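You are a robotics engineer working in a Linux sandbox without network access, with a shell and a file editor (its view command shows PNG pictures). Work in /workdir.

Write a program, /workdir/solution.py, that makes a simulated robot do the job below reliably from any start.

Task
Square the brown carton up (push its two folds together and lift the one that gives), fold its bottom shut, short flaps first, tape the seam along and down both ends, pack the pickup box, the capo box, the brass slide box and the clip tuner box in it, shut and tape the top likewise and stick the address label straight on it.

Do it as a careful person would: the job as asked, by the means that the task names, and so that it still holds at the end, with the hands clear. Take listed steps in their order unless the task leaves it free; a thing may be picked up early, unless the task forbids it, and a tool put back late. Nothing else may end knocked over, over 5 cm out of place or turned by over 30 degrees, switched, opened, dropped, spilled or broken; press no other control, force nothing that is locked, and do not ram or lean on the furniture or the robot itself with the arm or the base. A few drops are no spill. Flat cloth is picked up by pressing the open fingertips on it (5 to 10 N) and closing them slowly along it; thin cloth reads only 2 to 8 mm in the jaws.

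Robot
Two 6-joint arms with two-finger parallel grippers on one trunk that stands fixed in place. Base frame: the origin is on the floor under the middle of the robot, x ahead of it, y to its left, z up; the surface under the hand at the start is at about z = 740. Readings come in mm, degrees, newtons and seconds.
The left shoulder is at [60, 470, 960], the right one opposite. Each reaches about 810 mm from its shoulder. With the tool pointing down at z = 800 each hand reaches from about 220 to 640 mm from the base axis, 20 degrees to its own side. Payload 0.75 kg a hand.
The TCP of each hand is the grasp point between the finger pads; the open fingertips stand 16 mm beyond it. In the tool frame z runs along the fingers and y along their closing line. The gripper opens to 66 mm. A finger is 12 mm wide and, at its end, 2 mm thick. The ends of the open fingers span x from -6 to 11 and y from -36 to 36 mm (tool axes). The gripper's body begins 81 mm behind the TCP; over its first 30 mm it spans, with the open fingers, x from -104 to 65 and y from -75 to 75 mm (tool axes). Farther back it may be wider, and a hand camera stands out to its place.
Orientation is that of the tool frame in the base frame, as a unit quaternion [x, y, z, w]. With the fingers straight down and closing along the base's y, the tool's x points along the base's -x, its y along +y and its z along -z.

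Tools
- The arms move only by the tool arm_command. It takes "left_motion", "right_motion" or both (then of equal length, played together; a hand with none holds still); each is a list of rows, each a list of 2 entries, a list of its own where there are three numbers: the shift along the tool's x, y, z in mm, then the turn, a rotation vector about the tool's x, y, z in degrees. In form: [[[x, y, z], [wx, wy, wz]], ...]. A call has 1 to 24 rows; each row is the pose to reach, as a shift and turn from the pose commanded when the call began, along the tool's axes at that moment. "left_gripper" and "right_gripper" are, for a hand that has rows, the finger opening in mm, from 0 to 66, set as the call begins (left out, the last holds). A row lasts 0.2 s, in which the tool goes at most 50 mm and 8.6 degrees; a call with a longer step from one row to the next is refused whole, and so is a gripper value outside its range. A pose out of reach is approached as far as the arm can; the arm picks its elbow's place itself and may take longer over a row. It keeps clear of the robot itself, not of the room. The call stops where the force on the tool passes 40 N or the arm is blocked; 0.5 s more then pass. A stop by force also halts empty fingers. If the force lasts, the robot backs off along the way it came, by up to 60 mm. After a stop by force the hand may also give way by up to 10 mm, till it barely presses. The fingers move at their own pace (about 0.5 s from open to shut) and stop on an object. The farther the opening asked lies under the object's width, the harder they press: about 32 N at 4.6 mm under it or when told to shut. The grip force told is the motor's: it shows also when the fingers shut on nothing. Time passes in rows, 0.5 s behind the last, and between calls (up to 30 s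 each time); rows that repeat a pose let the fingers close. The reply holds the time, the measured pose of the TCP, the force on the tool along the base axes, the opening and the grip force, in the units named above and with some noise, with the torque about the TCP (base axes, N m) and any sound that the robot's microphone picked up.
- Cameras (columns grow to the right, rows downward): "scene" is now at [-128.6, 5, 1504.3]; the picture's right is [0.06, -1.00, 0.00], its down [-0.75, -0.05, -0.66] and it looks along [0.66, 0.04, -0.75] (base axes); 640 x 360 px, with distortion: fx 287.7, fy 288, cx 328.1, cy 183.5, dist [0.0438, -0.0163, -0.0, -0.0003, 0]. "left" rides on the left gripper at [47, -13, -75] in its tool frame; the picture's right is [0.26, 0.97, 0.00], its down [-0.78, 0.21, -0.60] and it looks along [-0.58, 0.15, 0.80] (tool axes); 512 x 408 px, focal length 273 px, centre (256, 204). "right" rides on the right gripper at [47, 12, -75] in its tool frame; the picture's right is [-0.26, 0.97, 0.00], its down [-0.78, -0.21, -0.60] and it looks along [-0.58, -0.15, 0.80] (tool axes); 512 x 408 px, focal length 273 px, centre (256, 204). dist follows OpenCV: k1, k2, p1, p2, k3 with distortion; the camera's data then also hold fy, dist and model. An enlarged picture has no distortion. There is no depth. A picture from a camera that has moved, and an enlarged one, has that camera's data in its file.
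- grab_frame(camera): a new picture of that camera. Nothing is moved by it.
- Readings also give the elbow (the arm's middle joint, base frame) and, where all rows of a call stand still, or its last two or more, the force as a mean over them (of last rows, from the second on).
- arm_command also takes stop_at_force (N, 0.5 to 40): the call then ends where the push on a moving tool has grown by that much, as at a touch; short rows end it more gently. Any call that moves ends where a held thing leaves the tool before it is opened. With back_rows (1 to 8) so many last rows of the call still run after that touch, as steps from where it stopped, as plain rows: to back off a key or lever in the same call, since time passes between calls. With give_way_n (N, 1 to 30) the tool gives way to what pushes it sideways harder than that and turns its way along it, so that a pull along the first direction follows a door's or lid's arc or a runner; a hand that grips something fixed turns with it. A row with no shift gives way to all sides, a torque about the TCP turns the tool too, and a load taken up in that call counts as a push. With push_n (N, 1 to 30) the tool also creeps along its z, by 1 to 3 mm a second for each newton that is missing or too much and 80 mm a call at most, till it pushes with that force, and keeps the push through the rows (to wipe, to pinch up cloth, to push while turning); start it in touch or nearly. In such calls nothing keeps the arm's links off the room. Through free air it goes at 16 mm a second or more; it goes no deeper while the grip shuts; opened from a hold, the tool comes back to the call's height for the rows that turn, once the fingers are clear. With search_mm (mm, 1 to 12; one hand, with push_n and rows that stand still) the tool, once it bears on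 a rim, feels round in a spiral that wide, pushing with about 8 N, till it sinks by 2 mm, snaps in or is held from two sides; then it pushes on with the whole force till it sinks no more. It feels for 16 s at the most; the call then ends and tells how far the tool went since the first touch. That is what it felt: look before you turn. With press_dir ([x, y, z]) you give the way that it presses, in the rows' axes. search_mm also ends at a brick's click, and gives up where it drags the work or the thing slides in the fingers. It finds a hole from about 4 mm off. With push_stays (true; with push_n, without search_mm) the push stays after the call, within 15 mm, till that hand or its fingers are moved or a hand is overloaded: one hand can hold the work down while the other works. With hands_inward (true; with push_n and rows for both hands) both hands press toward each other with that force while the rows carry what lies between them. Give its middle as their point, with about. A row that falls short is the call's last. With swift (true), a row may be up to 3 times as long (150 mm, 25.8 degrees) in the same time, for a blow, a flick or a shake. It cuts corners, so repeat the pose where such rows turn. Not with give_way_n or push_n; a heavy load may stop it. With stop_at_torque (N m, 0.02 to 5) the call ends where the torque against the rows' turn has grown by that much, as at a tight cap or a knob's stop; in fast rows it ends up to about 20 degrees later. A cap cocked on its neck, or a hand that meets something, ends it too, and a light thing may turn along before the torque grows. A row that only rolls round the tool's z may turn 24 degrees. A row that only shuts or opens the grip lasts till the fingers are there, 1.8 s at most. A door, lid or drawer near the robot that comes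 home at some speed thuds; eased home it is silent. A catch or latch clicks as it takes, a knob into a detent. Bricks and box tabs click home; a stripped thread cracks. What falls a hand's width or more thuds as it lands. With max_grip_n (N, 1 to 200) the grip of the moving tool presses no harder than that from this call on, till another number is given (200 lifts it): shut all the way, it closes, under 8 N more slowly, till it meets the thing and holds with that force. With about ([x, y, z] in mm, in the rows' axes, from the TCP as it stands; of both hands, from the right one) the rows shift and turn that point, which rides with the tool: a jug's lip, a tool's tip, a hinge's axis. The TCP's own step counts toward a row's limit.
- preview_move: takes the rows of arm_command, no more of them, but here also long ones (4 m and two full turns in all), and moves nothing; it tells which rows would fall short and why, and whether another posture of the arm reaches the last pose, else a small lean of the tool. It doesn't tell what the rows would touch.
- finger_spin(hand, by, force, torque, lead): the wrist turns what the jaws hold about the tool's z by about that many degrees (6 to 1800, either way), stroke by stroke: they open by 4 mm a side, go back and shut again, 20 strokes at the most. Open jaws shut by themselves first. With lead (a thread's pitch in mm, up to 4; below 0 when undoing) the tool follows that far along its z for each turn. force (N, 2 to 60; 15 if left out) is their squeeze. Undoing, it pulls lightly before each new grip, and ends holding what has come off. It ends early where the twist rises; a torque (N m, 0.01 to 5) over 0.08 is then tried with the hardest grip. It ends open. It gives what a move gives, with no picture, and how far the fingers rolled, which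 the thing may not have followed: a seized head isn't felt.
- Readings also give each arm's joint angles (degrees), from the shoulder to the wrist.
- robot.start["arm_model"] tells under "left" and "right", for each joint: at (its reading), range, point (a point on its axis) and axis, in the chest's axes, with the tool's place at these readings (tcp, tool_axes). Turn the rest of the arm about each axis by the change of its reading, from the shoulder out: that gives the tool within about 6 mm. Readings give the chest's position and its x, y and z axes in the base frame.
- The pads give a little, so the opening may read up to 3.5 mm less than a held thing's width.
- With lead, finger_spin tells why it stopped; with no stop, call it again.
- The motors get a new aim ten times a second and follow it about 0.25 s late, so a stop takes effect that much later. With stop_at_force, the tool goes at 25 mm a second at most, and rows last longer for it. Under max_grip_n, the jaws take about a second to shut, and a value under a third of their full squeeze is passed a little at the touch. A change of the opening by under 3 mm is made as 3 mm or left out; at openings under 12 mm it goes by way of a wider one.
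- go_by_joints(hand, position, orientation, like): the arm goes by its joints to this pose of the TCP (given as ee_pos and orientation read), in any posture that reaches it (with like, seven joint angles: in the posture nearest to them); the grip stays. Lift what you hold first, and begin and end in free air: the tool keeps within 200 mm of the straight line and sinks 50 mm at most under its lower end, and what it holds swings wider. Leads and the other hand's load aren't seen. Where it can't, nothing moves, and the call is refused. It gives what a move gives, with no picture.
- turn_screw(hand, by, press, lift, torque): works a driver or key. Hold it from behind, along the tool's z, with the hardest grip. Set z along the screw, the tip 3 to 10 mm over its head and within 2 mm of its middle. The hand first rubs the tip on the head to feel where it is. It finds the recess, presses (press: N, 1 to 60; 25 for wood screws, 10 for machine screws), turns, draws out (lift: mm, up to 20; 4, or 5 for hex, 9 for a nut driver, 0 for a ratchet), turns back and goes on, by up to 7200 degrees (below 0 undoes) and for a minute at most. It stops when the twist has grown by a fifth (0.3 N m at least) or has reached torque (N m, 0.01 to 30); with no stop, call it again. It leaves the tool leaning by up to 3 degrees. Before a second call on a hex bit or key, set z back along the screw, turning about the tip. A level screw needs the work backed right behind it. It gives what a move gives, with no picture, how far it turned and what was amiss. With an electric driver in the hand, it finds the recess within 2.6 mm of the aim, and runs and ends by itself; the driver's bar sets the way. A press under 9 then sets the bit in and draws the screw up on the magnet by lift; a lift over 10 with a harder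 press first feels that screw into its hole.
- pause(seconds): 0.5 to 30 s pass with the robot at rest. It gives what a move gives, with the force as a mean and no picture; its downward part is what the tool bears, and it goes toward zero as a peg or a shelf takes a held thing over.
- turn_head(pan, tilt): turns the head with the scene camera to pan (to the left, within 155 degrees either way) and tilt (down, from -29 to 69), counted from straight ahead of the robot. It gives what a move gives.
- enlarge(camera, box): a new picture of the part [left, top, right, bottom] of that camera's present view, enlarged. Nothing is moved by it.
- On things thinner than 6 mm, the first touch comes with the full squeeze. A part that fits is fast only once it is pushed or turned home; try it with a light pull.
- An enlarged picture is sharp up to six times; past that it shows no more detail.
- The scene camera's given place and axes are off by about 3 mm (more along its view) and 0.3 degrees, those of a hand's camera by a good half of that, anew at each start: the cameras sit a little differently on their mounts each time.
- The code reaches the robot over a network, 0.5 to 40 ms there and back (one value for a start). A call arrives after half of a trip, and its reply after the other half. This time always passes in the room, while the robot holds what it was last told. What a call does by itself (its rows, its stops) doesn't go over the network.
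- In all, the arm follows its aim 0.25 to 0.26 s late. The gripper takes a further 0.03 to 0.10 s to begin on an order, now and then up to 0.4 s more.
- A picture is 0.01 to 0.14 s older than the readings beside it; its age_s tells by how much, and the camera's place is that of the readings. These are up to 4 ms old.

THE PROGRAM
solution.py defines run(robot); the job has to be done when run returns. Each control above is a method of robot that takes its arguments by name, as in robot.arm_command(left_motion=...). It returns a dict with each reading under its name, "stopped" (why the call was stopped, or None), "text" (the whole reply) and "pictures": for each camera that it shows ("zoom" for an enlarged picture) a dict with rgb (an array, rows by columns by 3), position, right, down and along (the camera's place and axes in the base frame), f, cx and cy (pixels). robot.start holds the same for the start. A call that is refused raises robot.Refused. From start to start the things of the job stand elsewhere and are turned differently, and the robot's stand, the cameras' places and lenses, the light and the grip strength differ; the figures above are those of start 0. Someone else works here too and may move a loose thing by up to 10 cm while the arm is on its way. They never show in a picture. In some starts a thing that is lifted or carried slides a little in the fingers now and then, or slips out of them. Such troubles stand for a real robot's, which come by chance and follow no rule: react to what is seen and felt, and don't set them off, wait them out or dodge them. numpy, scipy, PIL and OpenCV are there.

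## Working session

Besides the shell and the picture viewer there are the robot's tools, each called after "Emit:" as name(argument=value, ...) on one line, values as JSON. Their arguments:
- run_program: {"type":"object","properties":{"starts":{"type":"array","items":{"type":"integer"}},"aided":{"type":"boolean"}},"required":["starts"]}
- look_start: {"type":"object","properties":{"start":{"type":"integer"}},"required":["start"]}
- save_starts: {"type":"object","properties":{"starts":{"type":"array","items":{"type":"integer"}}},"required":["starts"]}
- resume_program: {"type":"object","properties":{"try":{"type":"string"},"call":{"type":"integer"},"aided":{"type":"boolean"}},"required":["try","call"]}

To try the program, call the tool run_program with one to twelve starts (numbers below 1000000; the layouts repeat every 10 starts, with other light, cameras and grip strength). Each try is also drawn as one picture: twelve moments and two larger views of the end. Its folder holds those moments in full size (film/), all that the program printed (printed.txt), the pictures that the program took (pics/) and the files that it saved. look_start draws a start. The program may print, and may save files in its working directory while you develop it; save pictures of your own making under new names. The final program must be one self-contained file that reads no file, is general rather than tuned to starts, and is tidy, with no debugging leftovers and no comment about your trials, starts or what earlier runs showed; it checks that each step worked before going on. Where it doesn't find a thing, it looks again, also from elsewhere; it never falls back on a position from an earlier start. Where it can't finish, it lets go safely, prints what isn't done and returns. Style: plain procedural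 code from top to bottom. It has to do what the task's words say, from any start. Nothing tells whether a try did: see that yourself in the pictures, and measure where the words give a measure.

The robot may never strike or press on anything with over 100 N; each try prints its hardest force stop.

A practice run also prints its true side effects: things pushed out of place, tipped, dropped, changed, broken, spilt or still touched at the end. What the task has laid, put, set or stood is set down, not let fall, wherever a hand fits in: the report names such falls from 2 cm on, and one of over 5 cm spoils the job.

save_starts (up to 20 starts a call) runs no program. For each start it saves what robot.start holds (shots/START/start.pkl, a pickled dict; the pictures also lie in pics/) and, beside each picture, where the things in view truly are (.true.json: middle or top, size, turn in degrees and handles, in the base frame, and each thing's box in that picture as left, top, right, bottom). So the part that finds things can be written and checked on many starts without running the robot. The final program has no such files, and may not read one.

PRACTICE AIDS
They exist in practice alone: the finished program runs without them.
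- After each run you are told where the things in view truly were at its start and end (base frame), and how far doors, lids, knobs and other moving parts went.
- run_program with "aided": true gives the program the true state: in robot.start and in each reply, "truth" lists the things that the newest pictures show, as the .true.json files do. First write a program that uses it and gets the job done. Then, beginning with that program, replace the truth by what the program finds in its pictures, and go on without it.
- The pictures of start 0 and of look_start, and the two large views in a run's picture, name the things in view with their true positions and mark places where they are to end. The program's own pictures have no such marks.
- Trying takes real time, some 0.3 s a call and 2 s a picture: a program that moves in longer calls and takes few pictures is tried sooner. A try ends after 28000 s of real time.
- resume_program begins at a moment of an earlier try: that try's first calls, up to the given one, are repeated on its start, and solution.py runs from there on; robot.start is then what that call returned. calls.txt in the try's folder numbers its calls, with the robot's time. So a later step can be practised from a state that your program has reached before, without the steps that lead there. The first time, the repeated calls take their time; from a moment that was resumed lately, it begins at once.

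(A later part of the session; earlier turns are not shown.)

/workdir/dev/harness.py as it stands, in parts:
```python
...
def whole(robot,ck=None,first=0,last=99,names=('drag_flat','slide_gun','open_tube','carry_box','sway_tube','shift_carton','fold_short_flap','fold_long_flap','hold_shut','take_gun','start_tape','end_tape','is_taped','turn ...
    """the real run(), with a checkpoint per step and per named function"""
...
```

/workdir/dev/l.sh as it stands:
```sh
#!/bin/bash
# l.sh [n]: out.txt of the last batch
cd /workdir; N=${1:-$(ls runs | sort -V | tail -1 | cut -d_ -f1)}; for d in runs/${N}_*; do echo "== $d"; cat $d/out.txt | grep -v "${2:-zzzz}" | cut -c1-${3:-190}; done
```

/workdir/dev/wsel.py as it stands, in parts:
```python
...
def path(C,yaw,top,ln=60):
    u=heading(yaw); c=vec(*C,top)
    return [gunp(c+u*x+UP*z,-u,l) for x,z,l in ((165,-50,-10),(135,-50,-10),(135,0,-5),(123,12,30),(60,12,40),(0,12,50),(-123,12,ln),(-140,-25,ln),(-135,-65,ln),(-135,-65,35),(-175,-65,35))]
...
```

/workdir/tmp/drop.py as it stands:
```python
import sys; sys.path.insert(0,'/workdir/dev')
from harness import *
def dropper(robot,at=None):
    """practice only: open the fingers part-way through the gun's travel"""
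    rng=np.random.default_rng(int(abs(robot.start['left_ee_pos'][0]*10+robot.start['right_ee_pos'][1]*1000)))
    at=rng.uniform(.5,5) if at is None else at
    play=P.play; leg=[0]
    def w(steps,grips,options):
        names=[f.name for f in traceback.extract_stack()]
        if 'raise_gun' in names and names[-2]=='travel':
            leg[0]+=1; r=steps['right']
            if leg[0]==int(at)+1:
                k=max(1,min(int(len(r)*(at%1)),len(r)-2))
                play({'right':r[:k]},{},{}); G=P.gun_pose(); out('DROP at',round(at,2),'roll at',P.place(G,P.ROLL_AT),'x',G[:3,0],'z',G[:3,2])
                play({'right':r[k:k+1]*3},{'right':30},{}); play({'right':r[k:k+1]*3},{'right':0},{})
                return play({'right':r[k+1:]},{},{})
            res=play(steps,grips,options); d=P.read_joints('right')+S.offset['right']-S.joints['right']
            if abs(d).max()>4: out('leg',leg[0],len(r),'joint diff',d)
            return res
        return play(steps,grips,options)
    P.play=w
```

```bash
cd /workdir; cat > solution.py <<'E'
import sys; sys.path.insert(0,'/workdir/dev'); sys.path.insert(0,'/workdir/tmp')
from harness import *
from drop import dropper
def run(robot):
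    dropper(robot)
    whole(robot)
E
cat src/10_base.py
```

```text
"""Set up the flat carton, pack the four boxes in it, tape it shut and label it.

Lengths are in mm, angles in degrees, forces in N. Poses are 4 x 4 matrices in the base frame.
"""
from itertools import cycle, product
from types import SimpleNamespace

import cv2
import numpy as np
from scipy.optimize import least_squares, minimize
from scipy.spatial.transform import Rotation

HANDS = ("left", "right")
SIDE = {"left": 1, "right": -1}
TABLE = 740.0
X, Y, UP = np.eye(3)
TIP = np.array([0.0, 0.0, 16.0])

# What the program knows about the robot and the room; filled in by run().
S = SimpleNamespace()


class Failed(Exception):
    """A step could not be done."""


def need(condition, what):
    if not condition:
        raise Failed(what)


# ---------------------------------------------------------------- geometry

def vec(*values):
    return np.array(values, float)


def unit(v):
    return v / np.linalg.norm(v)


def sin(angle):
    return np.sin(np.radians(angle))


def cos(angle):
    return np.cos(np.radians(angle))


def wrap(angle, period=360):
    return (angle + period / 2) % period - period / 2


def heading(angle):
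    return vec(cos(angle), sin(angle), 0)


def bearing(v):
    return np.degrees(np.arctan2(v[1], v[0]))


def turn(axis, angle=1.0):
    """Rotation about a unit axis by an angle, or by a rotation vector alone."""
    return cv2.Rodrigues(np.radians(axis * angle))[0]


def turn_vector(rotation):
    return Rotation.from_matrix(rotation).as_rotvec(degrees=True)


def pose(position, rotation=np.eye(3)):
    result = np.eye(4)
    result[:3, :3], result[:3, 3] = rotation, position
    return result


def place(frame, points):
    return np.asarray(points, float) @ frame[:3, :3].T + frame[:3, 3]


def inverse(frame):
    return pose(-frame[:3, 3] @ frame[:3, :3], frame[:3, :3].T)


def shifted(frame, shift):
    return pose(frame[:3, 3] + shift, frame[:3, :3])


def apart(first, last):
    return np.linalg.norm(first[:3, 3] - last[:3, 3])


def turned(first, last):
    return np.linalg.norm(turn_vector(last[:3, :3] @ first[:3, :3].T))


def between(first, last, share):
    """The pose that is that share of the straight way from one to another."""
    spin = turn_vector(last[:3, :3] @ first[:3, :3].T)
    return pose(first[:3, 3] * (1 - share) + last[:3, 3] * share, turn(spin, share) @ first[:3, :3])


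def flat_pose(x, y, yaw, z=TABLE):
    return pose((x, y, z), turn(UP, yaw))


def axes(along, closing):
    """Tool axes from the direction of the fingers and, roughly, their closing line."""
    z = unit(along)
    y = unit(closing - z * (closing @ z))
    return np.column_stack([np.cross(y, z), y, z])


def pointing(yaw, pitch=0.0):
    """Tool axes with the fingers swung up from straight down toward the bearing yaw."""
    return axes(heading(yaw) * sin(pitch) - UP * cos(pitch), heading(yaw + 90))


def tip_at(point, rotation):
    return pose(point - rotation @ TIP, rotation)


# ---------------------------------------------------------------- model of the arms

UPPER_ARM, FOREARM, WRIST, CRANK = 305.9, 300.0, 199.7, 11.22
LIMITS = vec([-175, -104, 2, -175, -105, -175], [108, 70, 178, 175, 126, 175])
STIFFNESS = vec(80, 250, 250, 60, 100, 20)          # N m per radian
FRICTION = vec(0.28, 0.1, 0.21, 0.09, 0.1, 0.36)    # degrees of lag without load
READ_JOINTS = [0, 1, 3, 4, 5, 6]


def shoulder(hand):
    return vec(60, 470 * SIDE[hand], 960)


def chain(hand, joints):
    """The tool's pose, and each joint's axis and a point on it."""
    s = -SIDE[hand]
    waist = turn(UP, s * joints[0])
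    forearm = waist @ turn(Y, joints[1] + joints[2])
    rolled = forearm @ turn(UP, s * joints[3])
    tool = rolled @ turn(Y, joints[4]) @ turn(UP, s * joints[5])
    root = shoulder(hand)
    elbow = root + waist @ turn(Y, joints[1] + CRANK)[:, 2] * UPPER_ARM
    wrist = elbow + forearm[:, 2] * FOREARM
    lines = np.array([s * UP, waist[:, 1], waist[:, 1], s * forearm[:, 2], rolled[:, 1], s * tool[:, 2]])
    return pose(wrist + tool[:, 2] * WRIST, tool), lines, np.array([root, root, elbow, wrist, wrist, wrist])


def read_pose(hand, joints):
    """The tool's pose as the robot reckons it."""
    return chain(hand, joints)[0]


def tool_pose(hand, joints):
    """The tool's true pose at these true joint angles."""
    return S.base[hand] @ read_pose(hand, joints)


def joints_for(hand, goal, near=None):
    """Joint angles for a pose: those nearest to near, else with the wrist bent down. None if too far."""
    s, goal = -SIDE[hand], inverse(S.base[hand]) @ goal
    wrist = place(goal, -WRIST * UP) - shoulder(hand)
    reach = np.linalg.norm(wrist)
    if not 60 < reach < UPPER_ARM + FOREARM - 3:
        return None
    waist, drop = bearing(wrist), np.degrees(np.arccos(wrist[2] / reach))
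    a, b = (np.degrees(np.arccos((m * m + reach * reach - n * n) / (2 * m * reach)))
            for m, n in ((UPPER_ARM, FOREARM), (FOREARM, UPPER_ARM)))
    rest = (turn(UP, waist) @ turn(Y, drop + b)).T @ goal[:3, :3]
    down = vec(s * waist, drop - a - CRANK, a + b + CRANK, s * bearing(rest[:, 2]),
               np.degrees(np.arccos(np.clip(rest[2, 2], -1, 1))), s * bearing((-rest[2, 0], rest[2, 1])))
    if near is None:
        return down
    options = [near + wrap(q - near) for q in (down, down * vec(1, 1, 1, 1, -1, 1) + vec(0, 0, 0, 180, 0, 180))]
    return min(options, key=lambda q: np.abs(q - near).sum())


def joint_margin(hand, joints):
    """How many degrees a posture is from the joint limits and from a straight wrist or elbow."""
    if joints is None:
        return -99.0
    read = joints - S.offset[hand]
    return min((read - LIMITS[0]).min(), (LIMITS[1] - read).min(), abs(read[4]) - 5, read[2] - 20)


def path_joints(hand, poses, near=None):
    """The first posture for a sequence of poses, and the smallest joint margin along it."""
    first = joints = joints_for(hand, poses[0], near)
    margin = joint_margin(hand, joints)
    for goal in poses[1:]:
        if joints is not None:
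            joints = joints_for(hand, goal, joints)
            margin = min(margin, joint_margin(hand, joints))
    return first, margin


def spring_lead(hand, joints, force):
    """How far each joint has to be led to bear its load and the force, and its friction lag."""
    tool, lines, points = chain(hand, joints)

    def torque(point, pull):
        return (lines * np.cross(point - points, pull)).sum(1) / 1000

    own = (torque(points[2], 3.65 * UP) * vec(1, 1, 0, 0, 0, 0) + torque(points[3], 3.74 * UP)
           + torque(place(tool, (-10, 0, 100 - WRIST)), 4.86 * UP))
    weight, middle = S.load[hand]
    extra = torque(place(tool, middle), weight * UP) + torque(place(tool, S.contact[hand]), force)
    return np.degrees((own + extra) / STIFFNESS), FRICTION + 0.275 * np.degrees(np.abs(2 * own + extra) / STIFFNESS)


# ---------------------------------------------------------------- keeping clear

def hand_points(gap):
    """Points on the outline of the fingers and the gripper's body, in the tool frame."""
    points = [(x, s * (gap / 2 + 2 + 0.4 * back), 16 - back) for s in (1, -1) for back in (0, 12, 25, 45, 66)
              for x in (-2 - 0.38 * back, 9 + 0.3 * back)]
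    points += [(x, y, z) for y in (-76, -38, 0, 38, 76) for x, z in ((-20, -74), (20, -74), (-36, -100), (30, -100))]
    points += [(x, y, z) for x, z in ((58, -72), (66, -84), (-62, -113), (-102, -94), (-116, -120), (-75, -140),
                                      (30, -200), (-35, -200)) for y in (-25, 0, 25)]
    return np.array(points, float)


def block(frame, size):
    """An obstacle: a box of that size standing on the frame's origin."""
    return frame, np.asarray(size, float)


def clearance(points, blocks):
    """The smallest distance of the points from the blocks, below zero inside one."""
    least = 999.0
    for frame, size in blocks:
        out = np.abs(place(inverse(frame), points) - UP * size / 2) - size / 2
        least = min(least, (np.linalg.norm(np.maximum(out, 0), axis=1) + np.minimum(out.max(1), 0)).min())
    return least


def arm_points(hand, joints):
    tool, _, points = chain(hand, joints)
    forearm = np.linspace(points[2], points[3], 7) - 35 * UP
    return place(S.base[hand], np.vstack([place(tool, hand_points(S.gap[hand])), place(tool, S.held[hand]), forearm]))


def other(hand):
    return HANDS[hand == "left"]


def room_for(hand, postures):
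    """The smallest clearance of the arm in these postures from the room and from the other arm."""
    points = np.vstack([arm_points(hand, joints) for joints in postures])
    partner = arm_points(other(hand), S.joints[other(hand)])
    return min(clearance(points, S.blocks.values()), np.linalg.norm(points[:, None] - partner, axis=2).min() - 35)


# ---------------------------------------------------------------- moving

def read_joints(hand):
    return np.array(S.reading[hand + "_joint angles"])[READ_JOINTS]


def actual(hand):
    """Where the tool truly is."""
    joints = read_joints(hand)
    read = pose(S.reading[hand + "_ee_pos"], Rotation.from_quat(S.reading[hand + "_orientation"]).as_matrix())
    return tool_pose(hand, joints + S.offset[hand]) @ inverse(read_pose(hand, joints)) @ read


def aim(hand):
    """Where the tool is meant to be."""
    return tool_pose(hand, S.joints[hand])


def lag(hand):
    """How far the tool is from where it is meant to be."""
    return actual(hand)[:3, 3] - aim(hand)[:3, 3]


def gap_of(hand):
    return S.reading[hand + "_finger_gap"]


def adopt_reading(hand):
    """Carry on from where the arm stands, as the robot does after a stop."""
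    S.joints[hand], S.force[hand], S.way[hand] = read_joints(hand) + S.offset[hand], np.zeros(3), np.zeros(6)
    S.sent[hand] = read_pose(hand, read_joints(hand) + spring_lead(hand, S.joints[hand], np.zeros(3))[0])
    S.adrift.add(hand)


def anchor_command(hand):
    """Give the arm an absolute command where it stands, since rows are only relative to the last one."""
    adopt_reading(hand)
    S.reading = S.robot.go_by_joints(hand=hand, position=S.sent[hand][:3, 3].tolist(),
                                     orientation=Rotation.from_matrix(S.sent[hand][:3, :3]).as_quat().tolist(),
                                     like=np.insert(read_joints(hand), 2, 0).tolist())
    S.adrift.discard(hand)


def commands_for(hand, steps):
    """The poses to command so that the soft arm truly follows these (joints, force) steps, and its joints' ways."""
    last, way = S.joints[hand] + spring_lead(hand, S.joints[hand], S.force[hand])[0], S.way[hand]
    commands = []
    for joints, force in steps:
        lead, friction = spring_lead(hand, joints, force)
        way, last = np.clip(way + (joints + lead - last) / 0.15, -1, 1), joints + lead
        commands.append((read_pose(hand, np.clip(last - S.offset[hand] + way * friction, *LIMITS)), way))
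    return commands


def rows_fit(hand, commands):
    poses = [S.sent[hand]] + [command for command, _ in commands]
    return all(apart(a, b) < 49 and turned(a, b) < 8.4 for a, b in zip(poses, poses[1:]))


def halved(hand, steps):
    pairs = zip([(S.joints[hand], S.force[hand])] + steps, steps)
    return [step for a, b in pairs for step in (((a[0] + b[0]) / 2, (a[1] + b[1]) / 2), b)]


def play(steps, grips, options):
    """Send equally long lists of (joints, force) steps. Returns why they were stopped, or None."""
    for _ in range(3):
        commands = {hand: commands_for(hand, steps[hand]) for hand in steps}
        if all(rows_fit(hand, commands[hand]) for hand in steps):
            break
        steps = {hand: halved(hand, steps[hand]) for hand in steps}
    else:
        raise Failed("a move was too abrupt for the arm")
    for start in range(0, len(next(iter(steps.values()))), 24):
        request = dict(options)
        for hand in steps:
            rows = [inverse(S.sent[hand]) @ command for command, _ in commands[hand][start:start + 24]]
            request[hand + "_motion"] = [[row[:3, 3].tolist(), turn_vector(row[:3, :3]).tolist()] for row in rows]
            if hand in grips:
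                request[hand + "_gripper"] = S.gap[hand] = float(grips[hand])
        S.reading = S.robot.arm_command(**request)
        S.heard += S.reading.get("heard") or ""
        stopped = S.reading["stopped"] or next((key for key in S.reading if "out of reach" in key), None)
        for hand in steps:
            S.joints[hand], S.force[hand] = steps[hand][start:start + 24][-1]
            S.sent[hand], S.way[hand] = commands[hand][start:start + 24][-1]
        for hand in HANDS if S.reading["stopped"] else steps if stopped or "push_n" in options else ():
            adopt_reading(hand)
        if stopped:
            return stopped
    return None


def move(left=None, right=None, step=25.0, swing=6.0, hold=0, grips=None, **options):
    """Move along straight lines through waypoints, each a pose or a pair of pose and force to exert.

    step and swing are the most mm and degrees per row. Returns why the move was stopped, or None.
    """
    grips = grips or {}
    ways = {hand: way for hand, way in zip(HANDS, (left, right)) if way is not None or hand in grips}
    for hand, way in ways.items():
        way = [(aim(hand), S.force[hand])] + ([] if way is None else way if isinstance(way, list) else [way])
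        ways[hand] = [point if isinstance(point, tuple) else (point, np.zeros(3)) for point in way]
    steps = {hand: [] for hand in ways}
    for index in range(max(2, *map(len, ways.values())) - 1):
        legs = {hand: (way[min(index, len(way) - 1)], way[min(index + 1, len(way) - 1)]) for hand, way in ways.items()}
        count = max(max(apart(a[0], b[0]) / step, turned(a[0], b[0]) / swing, np.linalg.norm(b[1] - a[1]) / 3, 1)
                    for a, b in legs.values())
        for hand, (a, b) in legs.items():
            for t in np.linspace(0, 1, int(np.ceil(count)) + 1)[1:]:
                joints = joints_for(hand, between(a[0], b[0], t), steps[hand][-1][0] if steps[hand] else S.joints[hand])
                need(joints is not None, f"the {hand} hand cannot reach far enough")
                steps[hand].append((joints, a[1] * (1 - t) + b[1] * t))
    return play({hand: rows + rows[-1:] * hold for hand, rows in steps.items()}, grips, options)


def grip(hand, gap, **options):
    move(grips={hand: gap}, hold=3, **options)


def nudge(hand, *shifts, **options):
    """Shift the tool, without force, through these offsets from where it is meant to be."""
    return move(**{hand: [shifted(aim(hand), shift) for shift in shifts]}, **options)


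def push(hand, direction, force, goal=None, **options):
    """Let the tool feel its way in a direction till it pushes with that force, and keep it up on the way to goal."""
    return move(**{hand: goal or aim(hand)}, push_n=force, press_dir=(direction @ S.sent[hand][:3, :3]).tolist(),
                **options)


def sweep(hand, start, end, pace):
    """Postures on the straight line in joint space, close enough together to be rows."""
    coarse = [tool_pose(hand, joints) for joints in np.linspace(start, end, 9)]
    count = 8 * max(max(apart(a, b) / 36, turned(a, b) / 6.2) for a, b in zip(coarse, coarse[1:]))
    count = int(np.ceil(max(count, np.abs(end - start).max() / 9, 1e-3) / pace))
    return list(np.linspace(start, end, count + 1)[1:])


def raised(hand, joints, height):
    """The posture with the tool that much higher, drawn in toward the shoulder as far as need be."""
    tool = tool_pose(hand, joints)
    inward = unit((shoulder(hand) - place(tool, -WRIST * UP)) * vec(1, 1, 0))
    for pull in range(0, height + 1, 20):
        higher = joints_for(hand, shifted(tool, UP * height + inward * pull), joints)
        if higher is not None and higher[2] > 30:
            return np.r_[higher[:3], higher[3:] if joint_margin(hand, higher) > 2 else joints[3:]]
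    return joints


def travel(hand, goal, gap=None, pace=1.0):
    """Take the arm through free air to a pose or a posture, as high over the things as it has to."""
    end = joints_for(hand, goal) if goal.ndim == 2 else goal
    need(joint_margin(hand, end) > 0, f"the {hand} hand cannot take the pose that it needs")
    if hand in S.adrift:
        anchor_command(hand)
    start = S.joints[hand]
    enough = min(30, room_for(hand, [start]) - 2, room_for(hand, [end]) - 2)
    routes = []
    for first, last in ((0, 0), (0, 2), (2, 0), (2, 2), (0, 5), (5, 0), (2, 5), (5, 2), (5, 5), (8, 8)):
        stops = [raised(hand, start, 36 * k) for k in range(first + 1)]
        stops += [raised(hand, end, 36 * k) for k in range(last, -1, -1)]
        legs = [sweep(hand, a, b, pace) for a, b in zip(stops, stops[1:])]
        room = room_for(hand, sum(legs, []))
        routes.append((max(enough - room, 0) + max(22 - room_for(hand, legs[first]), 0) / 4, room, sum(legs, [])))
        if routes[-1][0] == 0:
            break
    _, room, route = min(routes, key=lambda entry: entry[0])
    need(room >= min(enough, 5), f"there is no free way for the {hand} hand")
    stopped = play({hand: [(joints, np.zeros(3)) for joints in route]}, {} if gap is None else {hand: gap}, {})
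    if stopped and np.abs(S.joints[hand] - start).max() > 5:
        return travel(hand, end, pace=pace)
    need(not stopped, f"the {hand} arm was stopped on its way: {stopped}")


def park(*hands):
    """Take hands out of the head camera's view of the table."""
    for hand in hands:
        travel(hand, pose((270, 500 * SIDE[hand], 1100), pointing(0)))
```

Emit:
run_program(starts=[200,201,202,204,205,207], aided=true)

```text
start 200: the program ran to its end; ended at 1341 s after 597 calls; force stops 0; side effects: none; picture: runs/117_start200/film.png
truly, at the start (base frame, mm): brown carton middle [452.0, 88.0, 742.0], turned -81.0 degrees; pickup box middle [623.0, 274.0, 758.0], turned -42.0 degrees; brown carton inside top [408.0, 81.0, 828.0], turned -81.0 degrees; capo box middle [549.0, -303.0, 753.0], turned 35.0 degrees; brass slide box middle [366.0, 305.0, 757.0], turned -17.0 degrees; clip tuner box middle [388.0, -270.0, 755.0], turned 7.0 degrees; address label middle [460.0, 448.0, 815.0], turned -105.0 degrees; brown carton left bottom flap middle [358.0, 109.0, 749.0], turned to 0.0 degrees (shut 90.0, open 0.0); brown carton left wall middle [447.0, 122.0, 749.0], turned to 2.0 degrees (shut 90.0, open 0.0); brown carton front bottom flap middle [359.0, 74.0, 742.0], turned to 0.0 degrees (shut 90.0, open 0.0); brown carton back bottom flap middle [385.0, -94.0, 752.0], turned to 0.0 degrees (shut 90.0, open 0.0); brown carton left top flap middle [536.0, 136.0, 749.0], turned to 0.0 degrees (shut 90.0, open 0.0); brown carton front top flap middle [545.0, 102.0, 742.0], turned to 0.0 degrees (shut 90.0, open 0.0); label feeder middle [485.0, 441.0, 777.0], turned -105.0 degrees; brown carton back wall middle [477.0, -80.0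, 752.0], turned to 178.0 degrees (shut 90.0, open 0.0); brown carton back top flap middle [570.0, -66.0, 752.0], turned to 0.0 degrees (shut 90.0, open 0.0)
truly, at the end (base frame, mm): brown carton middle [447.0, 10.0, 792.0], turned -37.0 degrees; brass slide box middle [432.0, -89.0, 790.0], turned 141.0 degrees; address label middle [421.0, -27.0, 845.0], turned -128.0 degrees; label feeder middle [485.0, 441.0, 777.0], turned -105.0 degrees; red tape gun middle [527.0, -440.0, 769.0], turned 11.0 degrees
truly, parts that move: brown carton left bottom flap turns from 90 (shut) to 0 (open) degrees: 0 at the start, 0 to 121.3 on the way, 89.7 at the end; brown carton left wall turns from 90 (shut) to 0 (open) degrees: 2 at the start, 2 to 135 on the way, 89.4 at the end; brown carton front bottom flap turns from 90 (shut) to 0 (open) degrees: 0 at the start, 0 to 90.3 on the way, 90 at the end; brown carton back bottom flap turns from 90 (shut) to 0 (open) degrees: 0 at the start, -1.5 to 90.3 on the way, 90 at the end; brown carton left top flap turns from 90 (shut) to 0 (open) degrees: 0 at the start, 0 to 106.6 on the way, 90 at the end; brown carton front top flap turns from 90 (shut) to 0 (open) degrees: 0 at the start, -2.6 to 90.3 on the way, 90.3 at the end; brown carton back wall turns from 90 (shut) to 0 (open) degrees: 178 at the start, 45 to 178 on the way, 90.6 at the end; brown carton back top flap turns from 90 (shut) to 0 (open) degrees: 0 at the start, -0.8 to 90.3 on the way, 89.9 at the end

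start 201: the program ran to its end; ended at 886 s after 443 calls; force stops 1, the hardest at 40 N; side effects: none; picture: runs/117_start201/film.png
truly, at the start (base frame, mm): pickup box middle [364.0, 333.0, 758.0], turned -177.0 degrees; brown carton inside top [355.0, 149.0, 828.0], turned -119.0 degrees; capo box middle [449.0, -220.0, 753.0], turned 6.0 degrees; brass slide box middle [232.0, 295.0, 757.0], turned -11.0 degrees; clip tuner box middle [233.0, -230.0, 755.0], turned -13.0 degrees; address label middle [399.0, 473.0, 815.0], turned -66.0 degrees; brown carton back wall middle [313.0, -21.0, 752.0], turned to 178.0 degrees (shut 90.0, open 0.0); brown carton back bottom flap middle [230.0, 24.0, 752.0], turned to 0.0 degrees (shut 90.0, open 0.0); brown carton back top flap middle [395.0, -66.0, 752.0], turned to 0.0 degrees (shut 90.0, open 0.0); brown carton front bottom flap middle [312.0, 173.0, 742.0], turned to 0.0 degrees (shut 90.0, open 0.0); brown carton left wall middle [411.0, 159.0, 749.0], turned to 2.0 degrees (shut 90.0, open 0.0); brown carton left bottom flap middle [332.0, 202.0, 749.0], turned to 0.0 degrees (shut 90.0, open 0.0); brown carton front top flap middle [477.0, 83.0, 742.0], turned to 0.0 degrees (shut 90.0, open 0.0); label feeder middle [422.0, 483.0, 777.0], turned -66.0 degrees; brown carton left top flap middle [490.0, 116.0, 749.0], turned to 0.0 degrees (shut 90.0, open 0.0)
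truly, at the end (base frame, mm): brown carton middle [353.0, -53.0, 876.0], turned -56.0 degrees; pickup box middle [300.0, 355.0, 758.0], turned -46.0 degrees; brown carton inside top [426.0, -4.0, 921.0], turned -56.0 degrees; capo box middle [504.0, -247.0, 753.0], turned -31.0 degrees; clip tuner box middle [262.0, -281.0, 755.0], turned -1.0 degrees; address label middle [399.0, 473.0, 815.0], turned -66.0 degrees; label feeder middle [422.0, 483.0, 777.0], turned -66.0 degrees; red tape gun middle [394.0, -317.0, 769.0], turned -62.0 degrees
truly, parts that move: brown carton back wall turns from 90 (shut) to 0 (open) degrees: 178 at the start, 45 to 178 on the way, 90.5 at the end; brown carton back bottom flap turns from 90 (shut) to 0 (open) degrees: 0 at the start, -1.6 to 90.3 on the way, 78.1 at the end; brown carton back top flap turns from 90 (shut) to 0 (open) degrees: 0 at the start, -2.9 to 3.6 on the way, 1.6 at the end; brown carton front bottom flap turns from 90 (shut) to 0 (open) degrees: 0 at the start, 0 to 90.3 on the way, 75.6 at the end; brown carton left wall turns from 90 (shut) to 0 (open) degrees: 2 at the start, 2 to 135 on the way, 89.5 at the end; brown carton left bottom flap turns from 90 (shut) to 0 (open) degrees: 0 at the start, 0 to 122.4 on the way, 89 at the end; brown carton front top flap turns from 90 (shut) to 0 (open) degrees: 0 at the start, -3.4 to 3.3 on the way, 0.5 at the end; brown carton left top flap turns from 90 (shut) to 0 (open) degrees: 0 at the start, 0 to 0 on the way, 0 at the end

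start 202: the program ran to its end; ended at 1392 s after 641 calls; force stops 0; side effects: none; picture: runs/117_start202/film.png
truly, at the start (base frame, mm): pickup box middle [352.0, 341.0, 758.0], turned -57.0 degrees; brown carton inside top [377.0, 80.0, 828.0], turned -101.0 degrees; capo box middle [453.0, -356.0, 753.0], turned -169.0 degrees; brass slide box middle [680.0, 151.0, 757.0], turned -177.0 degrees; clip tuner box middle [350.0, -269.0, 755.0], turned -77.0 degrees; address label middle [565.0, 333.0, 815.0], turned -66.0 degrees; brown carton left bottom flap middle [338.0, 123.0, 749.0], turned to 0.0 degrees (shut 90.0, open 0.0); brown carton left wall middle [427.0, 106.0, 749.0], turned to 2.0 degrees (shut 90.0, open 0.0); brown carton front bottom flap middle [328.0, 89.0, 742.0], turned to 0.0 degrees (shut 90.0, open 0.0); brown carton back bottom flap middle [297.0, -78.0, 752.0], turned to 0.0 degrees (shut 90.0, open 0.0); brown carton left top flap middle [515.0, 90.0, 749.0], turned to 0.0 degrees (shut 90.0, open 0.0); brown carton back wall middle [389.0, -95.0, 752.0], turned to 178.0 degrees (shut 90.0, open 0.0); brown carton front top flap middle [513.0, 54.0, 742.0], turned to 0.0 degrees (shut 90.0, open 0.0); label feeder middle [589.0, 344.0, 777.0], turned -66.0 degrees; brown carton back top flap middle [482.0, -113.0, 752.0], turned to 0.0 degrees (shut 90.0, open 0.0)
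truly, at the end (base frame, mm): brown carton middle [455.0, 9.0, 792.0], turned -37.0 degrees; brass slide box middle [437.0, -89.0, 790.0], turned 141.0 degrees; address label middle [425.0, -28.0, 845.0], turned -126.0 degrees; red tape gun middle [543.0, -486.0, 769.0], turned -1.0 degrees
truly, parts that move: brown carton left bottom flap turns from 90 (shut) to 0 (open) degrees: 0 at the start, 0 to 120.7 on the way, 89.7 at the end; brown carton left wall turns from 90 (shut) to 0 (open) degrees: 2 at the start, 2 to 135 on the way, 89.4 at the end; brown carton front bottom flap turns from 90 (shut) to 0 (open) degrees: 0 at the start, 0 to 90.3 on the way, 90 at the end; brown carton back bottom flap turns from 90 (shut) to 0 (open) degrees: 0 at the start, -2.1 to 90.3 on the way, 90 at the end; brown carton left top flap turns from 90 (shut) to 0 (open) degrees: 0 at the start, 0 to 106.4 on the way, 90 at the end; brown carton back wall turns from 90 (shut) to 0 (open) degrees: 178 at the start, 45 to 178 on the way, 90.6 at the end; brown carton front top flap turns from 90 (shut) to 0 (open) degrees: 0 at the start, -2.2 to 90.3 on the way, 90.2 at the end; brown carton back top flap turns from 90 (shut) to 0 (open) degrees: 0 at the start, -3.4 to 90.3 on the way, 90 at the end

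start 204: the program ran to its end; ended at 838 s after 386 calls; force stops 0; side effects: none; picture: runs/117_start204/film.png
truly, at the start (base frame, mm): brown carton middle [371.0, 102.0, 742.0], turned -91.0 degrees; pickup box middle [402.0, 328.0, 758.0], turned -12.0 degrees; brown carton inside top [326.0, 102.0, 828.0], turned -91.0 degrees; capo box middle [461.0, -228.0, 753.0], turned 4.0 degrees; brass slide box middle [346.0, 428.0, 757.0], turned 152.0 degrees; clip tuner box middle [343.0, -226.0, 755.0], turned 158.0 degrees; address label middle [558.0, 421.0, 815.0], turned -120.0 degrees; brown carton back bottom flap middle [274.0, -67.0, 752.0], turned to 0.0 degrees (shut 90.0, open 0.0); brown carton back wall middle [368.0, -68.0, 752.0], turned to 178.0 degrees (shut 90.0, open 0.0); brown carton front bottom flap middle [277.0, 103.0, 742.0], turned to 0.0 degrees (shut 90.0, open 0.0); brown carton back top flap middle [461.0, -70.0, 752.0], turned to 0.0 degrees (shut 90.0, open 0.0); brown carton left bottom flap middle [281.0, 138.0, 749.0], turned to 0.0 degrees (shut 90.0, open 0.0); brown carton left wall middle [371.0, 137.0, 749.0], turned to 2.0 degrees (shut 90.0, open 0.0); label feeder middle [580.0, 408.0, 777.0], turned -120.0 degrees; brown carton front top flap middle [465.0, 100.0, 742.0], turned to 0.0 degrees (shut 90.0, open 0.0); brown carton left top flap middle [461.0, 135.0, 749.0], turned to 0.0 degrees (shut 90.0, open 0.0)
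truly, at the end (base frame, mm): brown carton middle [339.0, -140.0, 876.0], turned -40.0 degrees; pickup box middle [424.0, 360.0, 758.0], turned -44.0 degrees; brown carton inside top [395.0, -74.0, 921.0], turned -40.0 degrees; capo box middle [409.0, -307.0, 753.0], turned 51.0 degrees; brass slide box middle [346.0, 428.0, 757.0], turned 152.0 degrees; clip tuner box middle [335.0, -281.0, 755.0], turned -1.0 degrees; address label middle [558.0, 421.0, 815.0], turned -120.0 degrees; brown carton front bottom flap middle [361.0, -114.0, 953.0], turned to 52.6 degrees (shut 90.0, open 0.0)
truly, parts that move: brown carton back bottom flap turns from 90 (shut) to 0 (open) degrees: 0 at the start, -1.8 to 90.3 on the way, 77.9 at the end; brown carton back wall turns from 90 (shut) to 0 (open) degrees: 178 at the start, 45 to 178 on the way, 90.3 at the end; brown carton front bottom flap turns from 90 (shut) to 0 (open) degrees: 0 at the start, 0 to 90.3 on the way, 52.6 at the end; brown carton back top flap turns from 90 (shut) to 0 (open) degrees: 0 at the start, -1.6 to 3.3 on the way, 1.6 at the end; brown carton left bottom flap turns from 90 (shut) to 0 (open) degrees: 0 at the start, 0 to 121.1 on the way, 89 at the end; brown carton left wall turns from 90 (shut) to 0 (open) degrees: 2 at the start, 2 to 135 on the way, 89.7 at the end; brown carton front top flap turns from 90 (shut) to 0 (open) degrees: 0 at the start, -2.6 to 3.2 on the way, 0.5 at the end; brown carton left top flap turns from 90 (shut) to 0 (open) degrees: 0 at the start, 0 to 0 on the way, -0 at the end

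start 205: the program ran to its end; ended at 764 s after 387 calls; force stops 0; side effects: none; picture: runs/117_start205/film.png
truly, at the start (base frame, mm): brown carton middle [490.0, 135.0, 742.0], turned -90.0 degrees; pickup box middle [515.0, 320.0, 758.0], turned -2.0 degrees; brown carton inside top [445.0, 135.0, 828.0], turned -90.0 degrees; capo box middle [515.0, -218.0, 753.0], turned 2.0 degrees; brass slide box middle [379.0, 356.0, 757.0], turned -10.0 degrees; clip tuner box middle [390.0, -225.0, 755.0], turned 4.0 degrees; address label middle [525.0, 440.0, 815.0], turned -90.0 degrees; label feeder middle [551.0, 440.0, 777.0], turned -90.0 degrees; brown carton left wall middle [490.0, 170.0, 749.0], turned to 2.0 degrees (shut 90.0, open 0.0); brown carton left bottom flap middle [400.0, 170.0, 749.0], turned to 0.0 degrees (shut 90.0, open 0.0); brown carton back bottom flap middle [396.0, -35.0, 752.0], turned to 0.0 degrees (shut 90.0, open 0.0); brown carton left top flap middle [580.0, 170.0, 749.0], turned to 0.0 degrees (shut 90.0, open 0.0); brown carton front bottom flap middle [396.0, 135.0, 742.0], turned to 0.0 degrees (shut 90.0, open 0.0); brown carton front top flap middle [584.0, 135.0, 742.0], turned to 0.0 degrees (shut 90.0, open 0.0); brown carton back wall middle [490.0, -35.0, 752.0], turned to 178.0 degrees (shut 90.0, open 0.0); brown carton back top flap middle [584.0, -35.0, 752.0], turned to 0.0 degrees (shut 90.0, open 0.0)
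truly, at the end (base frame, mm): brown carton middle [345.0, -133.0, 876.0], turned -34.0 degrees; pickup box middle [555.0, 325.0, 758.0], turned 91.0 degrees; brown carton inside top [393.0, -61.0, 921.0], turned -34.0 degrees; capo box middle [379.0, -320.0, 753.0], turned 4.0 degrees; brass slide box middle [355.0, 362.0, 757.0], turned -91.0 degrees; clip tuner box middle [400.0, -477.0, 755.0], turned 90.0 degrees; address label middle [525.0, 440.0, 815.0], turned -90.0 degrees; brown carton front bottom flap middle [364.0, -105.0, 953.0], turned to 52.6 degrees (shut 90.0, open 0.0); label feeder middle [551.0, 440.0, 777.0], turned -90.0 degrees
truly, parts that move: brown carton left wall turns from 90 (shut) to 0 (open) degrees: 2 at the start, 2 to 135 on the way, 89.7 at the end; brown carton left bottom flap turns from 90 (shut) to 0 (open) degrees: 0 at the start, 0 to 119.8 on the way, 89.1 at the end; brown carton back bottom flap turns from 90 (shut) to 0 (open) degrees: 0 at the start, -2 to 90.3 on the way, 79.3 at the end; brown carton left top flap turns from 90 (shut) to 0 (open) degrees: 0 at the start, 0 to 0 on the way, -0 at the end; brown carton front bottom flap turns from 90 (shut) to 0 (open) degrees: 0 at the start, 0 to 90.3 on the way, 52.6 at the end; brown carton front top flap turns from 90 (shut) to 0 (open) degrees: 0 at the start, -2.7 to 3.4 on the way, 0.6 at the end; brown carton back wall turns from 90 (shut) to 0 (open) degrees: 178 at the start, 45 to 178 on the way, 90.3 at the end; brown carton back top flap turns from 90 (shut) to 0 (open) degrees: 0 at the start, -1.9 to 3.2 on the way, 1.5 at the end

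start 207: the program ran to its end; ended at 838 s after 445 calls; force stops 0; side effects: none; picture: runs/117_start207/film.png
truly, at the start (base frame, mm): brown carton middle [390.0, 135.0, 742.0], turned -90.0 degrees; pickup box middle [314.0, 406.0, 758.0], turned -5.0 degrees; brown carton inside top [345.0, 135.0, 828.0], turned -90.0 degrees; capo box middle [415.0, -218.0, 753.0], turned 2.0 degrees; brass slide box middle [384.0, 296.0, 757.0], turned 150.0 degrees; clip tuner box middle [290.0, -225.0, 755.0], turned 4.0 degrees; address label middle [425.0, 440.0, 815.0], turned -90.0 degrees; brown carton back bottom flap middle [296.0, -35.0, 752.0], turned to 0.0 degrees (shut 90.0, open 0.0); label feeder middle [451.0, 440.0, 777.0], turned -90.0 degrees; brown carton back wall middle [390.0, -35.0, 752.0], turned to 178.0 degrees (shut 90.0, open 0.0); brown carton front bottom flap middle [296.0, 135.0, 742.0], turned to 0.0 degrees (shut 90.0, open 0.0); brown carton left bottom flap middle [300.0, 170.0, 749.0], turned to 0.0 degrees (shut 90.0, open 0.0); brown carton left wall middle [390.0, 170.0, 749.0], turned to 2.0 degrees (shut 90.0, open 0.0); brown carton back top flap middle [484.0, -35.0, 752.0], turned to 0.0 degrees (shut 90.0, open 0.0); brown carton left top flap middle [480.0, 170.0, 749.0], turned to 0.0 degrees (shut 90.0, open 0.0); brown carton front top flap middle [484.0, 135.0, 742.0], turned to 0.0 degrees (shut 90.0, open 0.0)
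truly, at the end (base frame, mm): brown carton middle [345.0, -131.0, 876.0], turned -37.0 degrees; brown carton inside top [397.0, -62.0, 921.0], turned -37.0 degrees; capo box middle [281.0, -318.0, 753.0], turned -1.0 degrees; brass slide box middle [437.0, 326.0, 757.0], turned 90.0 degrees; clip tuner box middle [299.0, -477.0, 755.0], turned 1.0 degrees; label feeder middle [451.0, 440.0, 777.0], turned -90.0 degrees; red tape gun middle [407.0, -313.0, 769.0], turned -47.0 degrees; brown carton front bottom flap middle [365.0, -104.0, 953.0], turned to 52.6 degrees (shut 90.0, open 0.0)
truly, parts that move: brown carton back bottom flap turns from 90 (shut) to 0 (open) degrees: 0 at the start, -2.2 to 90.3 on the way, 78.1 at the end; brown carton back wall turns from 90 (shut) to 0 (open) degrees: 178 at the start, 45 to 178 on the way, 90.5 at the end; brown carton front bottom flap turns from 90 (shut) to 0 (open) degrees: 0 at the start, 0 to 90.3 on the way, 52.6 at the end; brown carton left bottom flap turns from 90 (shut) to 0 (open) degrees: 0 at the start, 0 to 117.8 on the way, 89 at the end; brown carton left wall turns from 90 (shut) to 0 (open) degrees: 2 at the start, 2 to 135 on the way, 89.5 at the end; brown carton back top flap turns from 90 (shut) to 0 (open) degrees: 0 at the start, -4.4 to 3.1 on the way, -0.8 at the end; brown carton left top flap turns from 90 (shut) to 0 (open) degrees: 0 at the start, 0 to 0 on the way, -0 at the end; brown carton front top flap turns from 90 (shut) to 0 (open) degrees: 0 at the start, -1.7 to 3.1 on the way, 1.6 at the end
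```

```bash
cd /workdir; dev/l.sh "" zzzz 330 | grep -v " s[23] "
```

```text
== runs/117_start200
DROP at 0.5 roll at [ 566.8 -442.8  811. ] x [ 1.  -0.1 -0.1] z [ 0.1 -0.   1. ]
166 s4 169:short(0) 177:short(2) 185:long(3) 198:long(1) 208:hold_shut 215:take_gun EXC <lambda>>seal>tape_seam>raise_gun>need  @[ 341 -135] -37.0
Trouble in the step 'shut and tape its bottom': the tape gun slipped out of the fingers.
232 s4 235:hold_shut 243:slide_gun 242:take_gun 267:start_tape 275:end_tape 297:is_taped=True  @[ 340 -131] -37.0
305 s5 309:turn_over 
326 s6 331:(pickup) 360:(capo) 388:(brass ) 416:(clip t) 
438 s7 441:shift_carton 452:short(0) 460:short(2) 468:long(3) 481:long(1) 491:hold_shut 498:take_gun 513:start_tape 521:end_tape 542:is_taped=True  @[447   9] -38.0
550 s8 551:take_label 569:label_error=[ 4.4  0.3 -1. ] 
578 s9 581:label_error=[ 1.6 -1.  -0.9] 
Done: the carton is packed, taped and labelled.
== runs/117_start201
  [285] STOP stopped in row 11 (right hand): at 40 N
DROP at 2.44 roll at [ 467.2 -356.9  844.7] x [ 0.3 -0.7 -0.7] z [ 0.3 -0.6  0.7]
231 s4 234:short(0) 242:short(2) 250:long(3) 263:long(1) 273:hold_shut 280:take_gun EXC <lambda>>seal>tape_seam>raise_gun>need fbf=81 bbf=83 @[ 342 -138] -38.0
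Trouble in the step 'shut and tape its bottom': the tape gun slipped out of the fingers.
310 s4 313:hold_shut 321:slide_gun 326:slide_gun 331:slide_gun 336:slide_gun 341:slide_gun 346:slide_gun 320:take_gun! EXC <lambda>>seal>tape_seam>take_gun  @[352 -53] -58.0
Trouble in the step 'shut and tape its bottom': the tape gun could not be gripped.
354 s4 357:hold_shut 365:slide_gun 370:slide_gun 375:slide_gun 380:slide_gun 385:slide_gun 390:slide_gun 364:take_gun! EXC <lambda>>seal>tape_seam>take_gun  @[352 -53] -57.0
Trouble in the step 'shut and tape its bottom': the tape gun could not be gripped.
398 s4 401:hold_shut 409:slide_gun 414:slide_gun 419:slide_gun 424:slide_gun 429:slide_gun 434:slide_gun 408:take_gun! EXC <lambda>>seal>tape_seam>take_gun  @[354 -52] -56.0
Trouble in the step 'shut and tape its bottom': the tape gun could not be gripped.
Not done: shut and tape its bottom; turn it over; pack the boxes; shut and tape its top; lay the label on it; press the label down.
== runs/117_start202
DROP at 2.04 roll at [ 571.2 -460.1  842. ] x [ 0.5 -0.6 -0.6] z [ 0.3 -0.5  0.8]
210 s4 213:short(0) 221:short(2) 229:long(3) 242:long(1) 252:hold_shut 259:take_gun EXC <lambda>>seal>tape_seam>raise_gun>need  @[ 344 -135] -39.0
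Trouble in the step 'shut and tape its bottom': the tape gun slipped out of the fingers.
277 s4 280:hold_shut 288:slide_gun 287:take_gun 311:start_tape 319:end_tape 341:is_taped=True  @[ 346 -134] -38.0
349 s5 353:turn_over 
370 s6 375:(pickup) 403:(capo) 431:(brass ) 459:(clip t) 
481 s7 484:shift_carton 495:short(0) 503:short(2) 511:long(3) 524:long(1) 534:hold_shut 541:take_gun 556:start_tape 564:end_tape 587:is_taped=True  @[455   9] -37.0
595 s8 596:take_label 614:label_error=[ 0.9 -1.5 -1.9] 
622 s9 625:label_error=[-2.  -3.8  0.6] 
Done: the carton is packed, taped and labelled.
== runs/117_start204
DROP at 3.08 roll at [ 539.9 -336.5  867.6] x [ 0.2 -0.5 -0.8] z [ 0.2 -0.8  0.6]
220 s4 223:short(0) 231:short(2) 239:long(3) 252:long(1) 262:hold_shut 269:take_gun EXC <lambda>>seal>tape_seam>raise_gun>need  @[ 341 -135] -40.0
Trouble in the step 'shut and tape its bottom': the tape gun slipped out of the fingers.
288 s4 291:hold_shut 306:slide_gun! 298:take_gun! EXC <lambda>>seal>tape_seam>take_gun>slide_gun>travel>need  @[ 343 -134] -40.0
Trouble in the step 'shut and tape its bottom': the right hand cannot take the pose that it needs.
311 s4 314:long(3) 328:long(3) 342:hold_shut 357:slide_gun! 349:take_gun! EXC <lambda>>seal>tape_seam>take_gun>slide_gun>travel>need  @[ 338 -141] -40.0
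Trouble in the step 'shut and tape its bottom': the right hand cannot take the pose that it needs.
362 s4 365:hold_shut 380:slide_gun! 372:take_gun! EXC <lambda>>seal>tape_seam>take_gun>slide_gun>travel>need  @[ 339 -140] -40.0
Trouble in the step 'shut and tape its bottom': the right hand cannot take the pose that it needs.
Not done: shut and tape its bottom; turn it over; pack the boxes; shut and tape its top; lay the label on it; press the label down.
== runs/117_start205
DROP at 3.87 roll at [ 559.6 -274.2  876. ] x [ 0.  -0.4 -0.9] z [-0.  -0.9  0.4]
237 s4 240:short(0) 248:short(2) 256:long(3) 269:long(1) 279:hold_shut 286:take_gun EXC <lambda>>seal>tape_seam>raise_gun>need  @[ 342 -135] -35.0
Trouble in the step 'shut and tape its bottom': the tape gun slipped out of the fingers.
305 s4 308:hold_shut 315:take_gun! EXC <lambda>>seal>tape_seam>take_gun>see_gun>need  @[ 343 -135] -34.0
Trouble in the step 'shut and tape its bottom': the tape gun was not found.
332 s4 335:hold_shut 342:take_gun! EXC <lambda>>seal>tape_seam>take_gun>see_gun>need  @[ 344 -134] -34.0
Trouble in the step 'shut and tape its bottom': the tape gun was not found.
359 s4 362:hold_shut 369:take_gun! EXC <lambda>>seal>tape_seam>take_gun>see_gun>need  @[ 345 -133] -34.0
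Trouble in the step 'shut and tape its bottom': the tape gun was not found.
Not done: shut and tape its bottom; turn it over; pack the boxes; shut and tape its top; lay the label on it; press the label down.
== runs/117_start207
DROP at 1.71 roll at [ 463.2 -342.1  829. ] x [ 0.7 -0.5 -0.5] z [ 0.4 -0.3  0.9]
243 s4 246:short(0) 254:short(2) 262:long(3) 275:long(1) 285:hold_shut 292:take_gun EXC <lambda>>seal>tape_seam>raise_gun>need  @[ 341 -135] -38.0
Trouble in the step 'shut and tape its bottom': the tape gun slipped out of the fingers.
309 s4 312:hold_shut 320:slide_gun 325:slide_gun 330:slide_gun 335:slide_gun 340:slide_gun 345:slide_gun 319:take_gun! EXC <lambda>>seal>tape_seam>take_gun  @[ 342 -133] -38.0
Trouble in the step 'shut and tape its bottom': the tape gun could not be gripped.
354 s4 357:hold_shut 365:slide_gun 370:slide_gun 375:slide_gun 380:slide_gun 385:slide_gun 390:slide_gun 364:take_gun! EXC <lambda>>seal>tape_seam>take_gun  @[ 343 -133] -38.0
Trouble in the step 'shut and tape its bottom': the tape gun could not be gripped.
399 s4 402:hold_shut 410:slide_gun 415:slide_gun 420:slide_gun 425:slide_gun 430:slide_gun 435:slide_gun 409:take_gun! EXC <lambda>>seal>tape_seam>take_gun ftf=3 @[ 344 -133] -37.0
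Trouble in the step 'shut and tape its bottom': the tape gun could not be gripped.
Not done: shut and tape its bottom; turn it over; pack the boxes; shut and tape its top; lay the label on it; press the label down.
```

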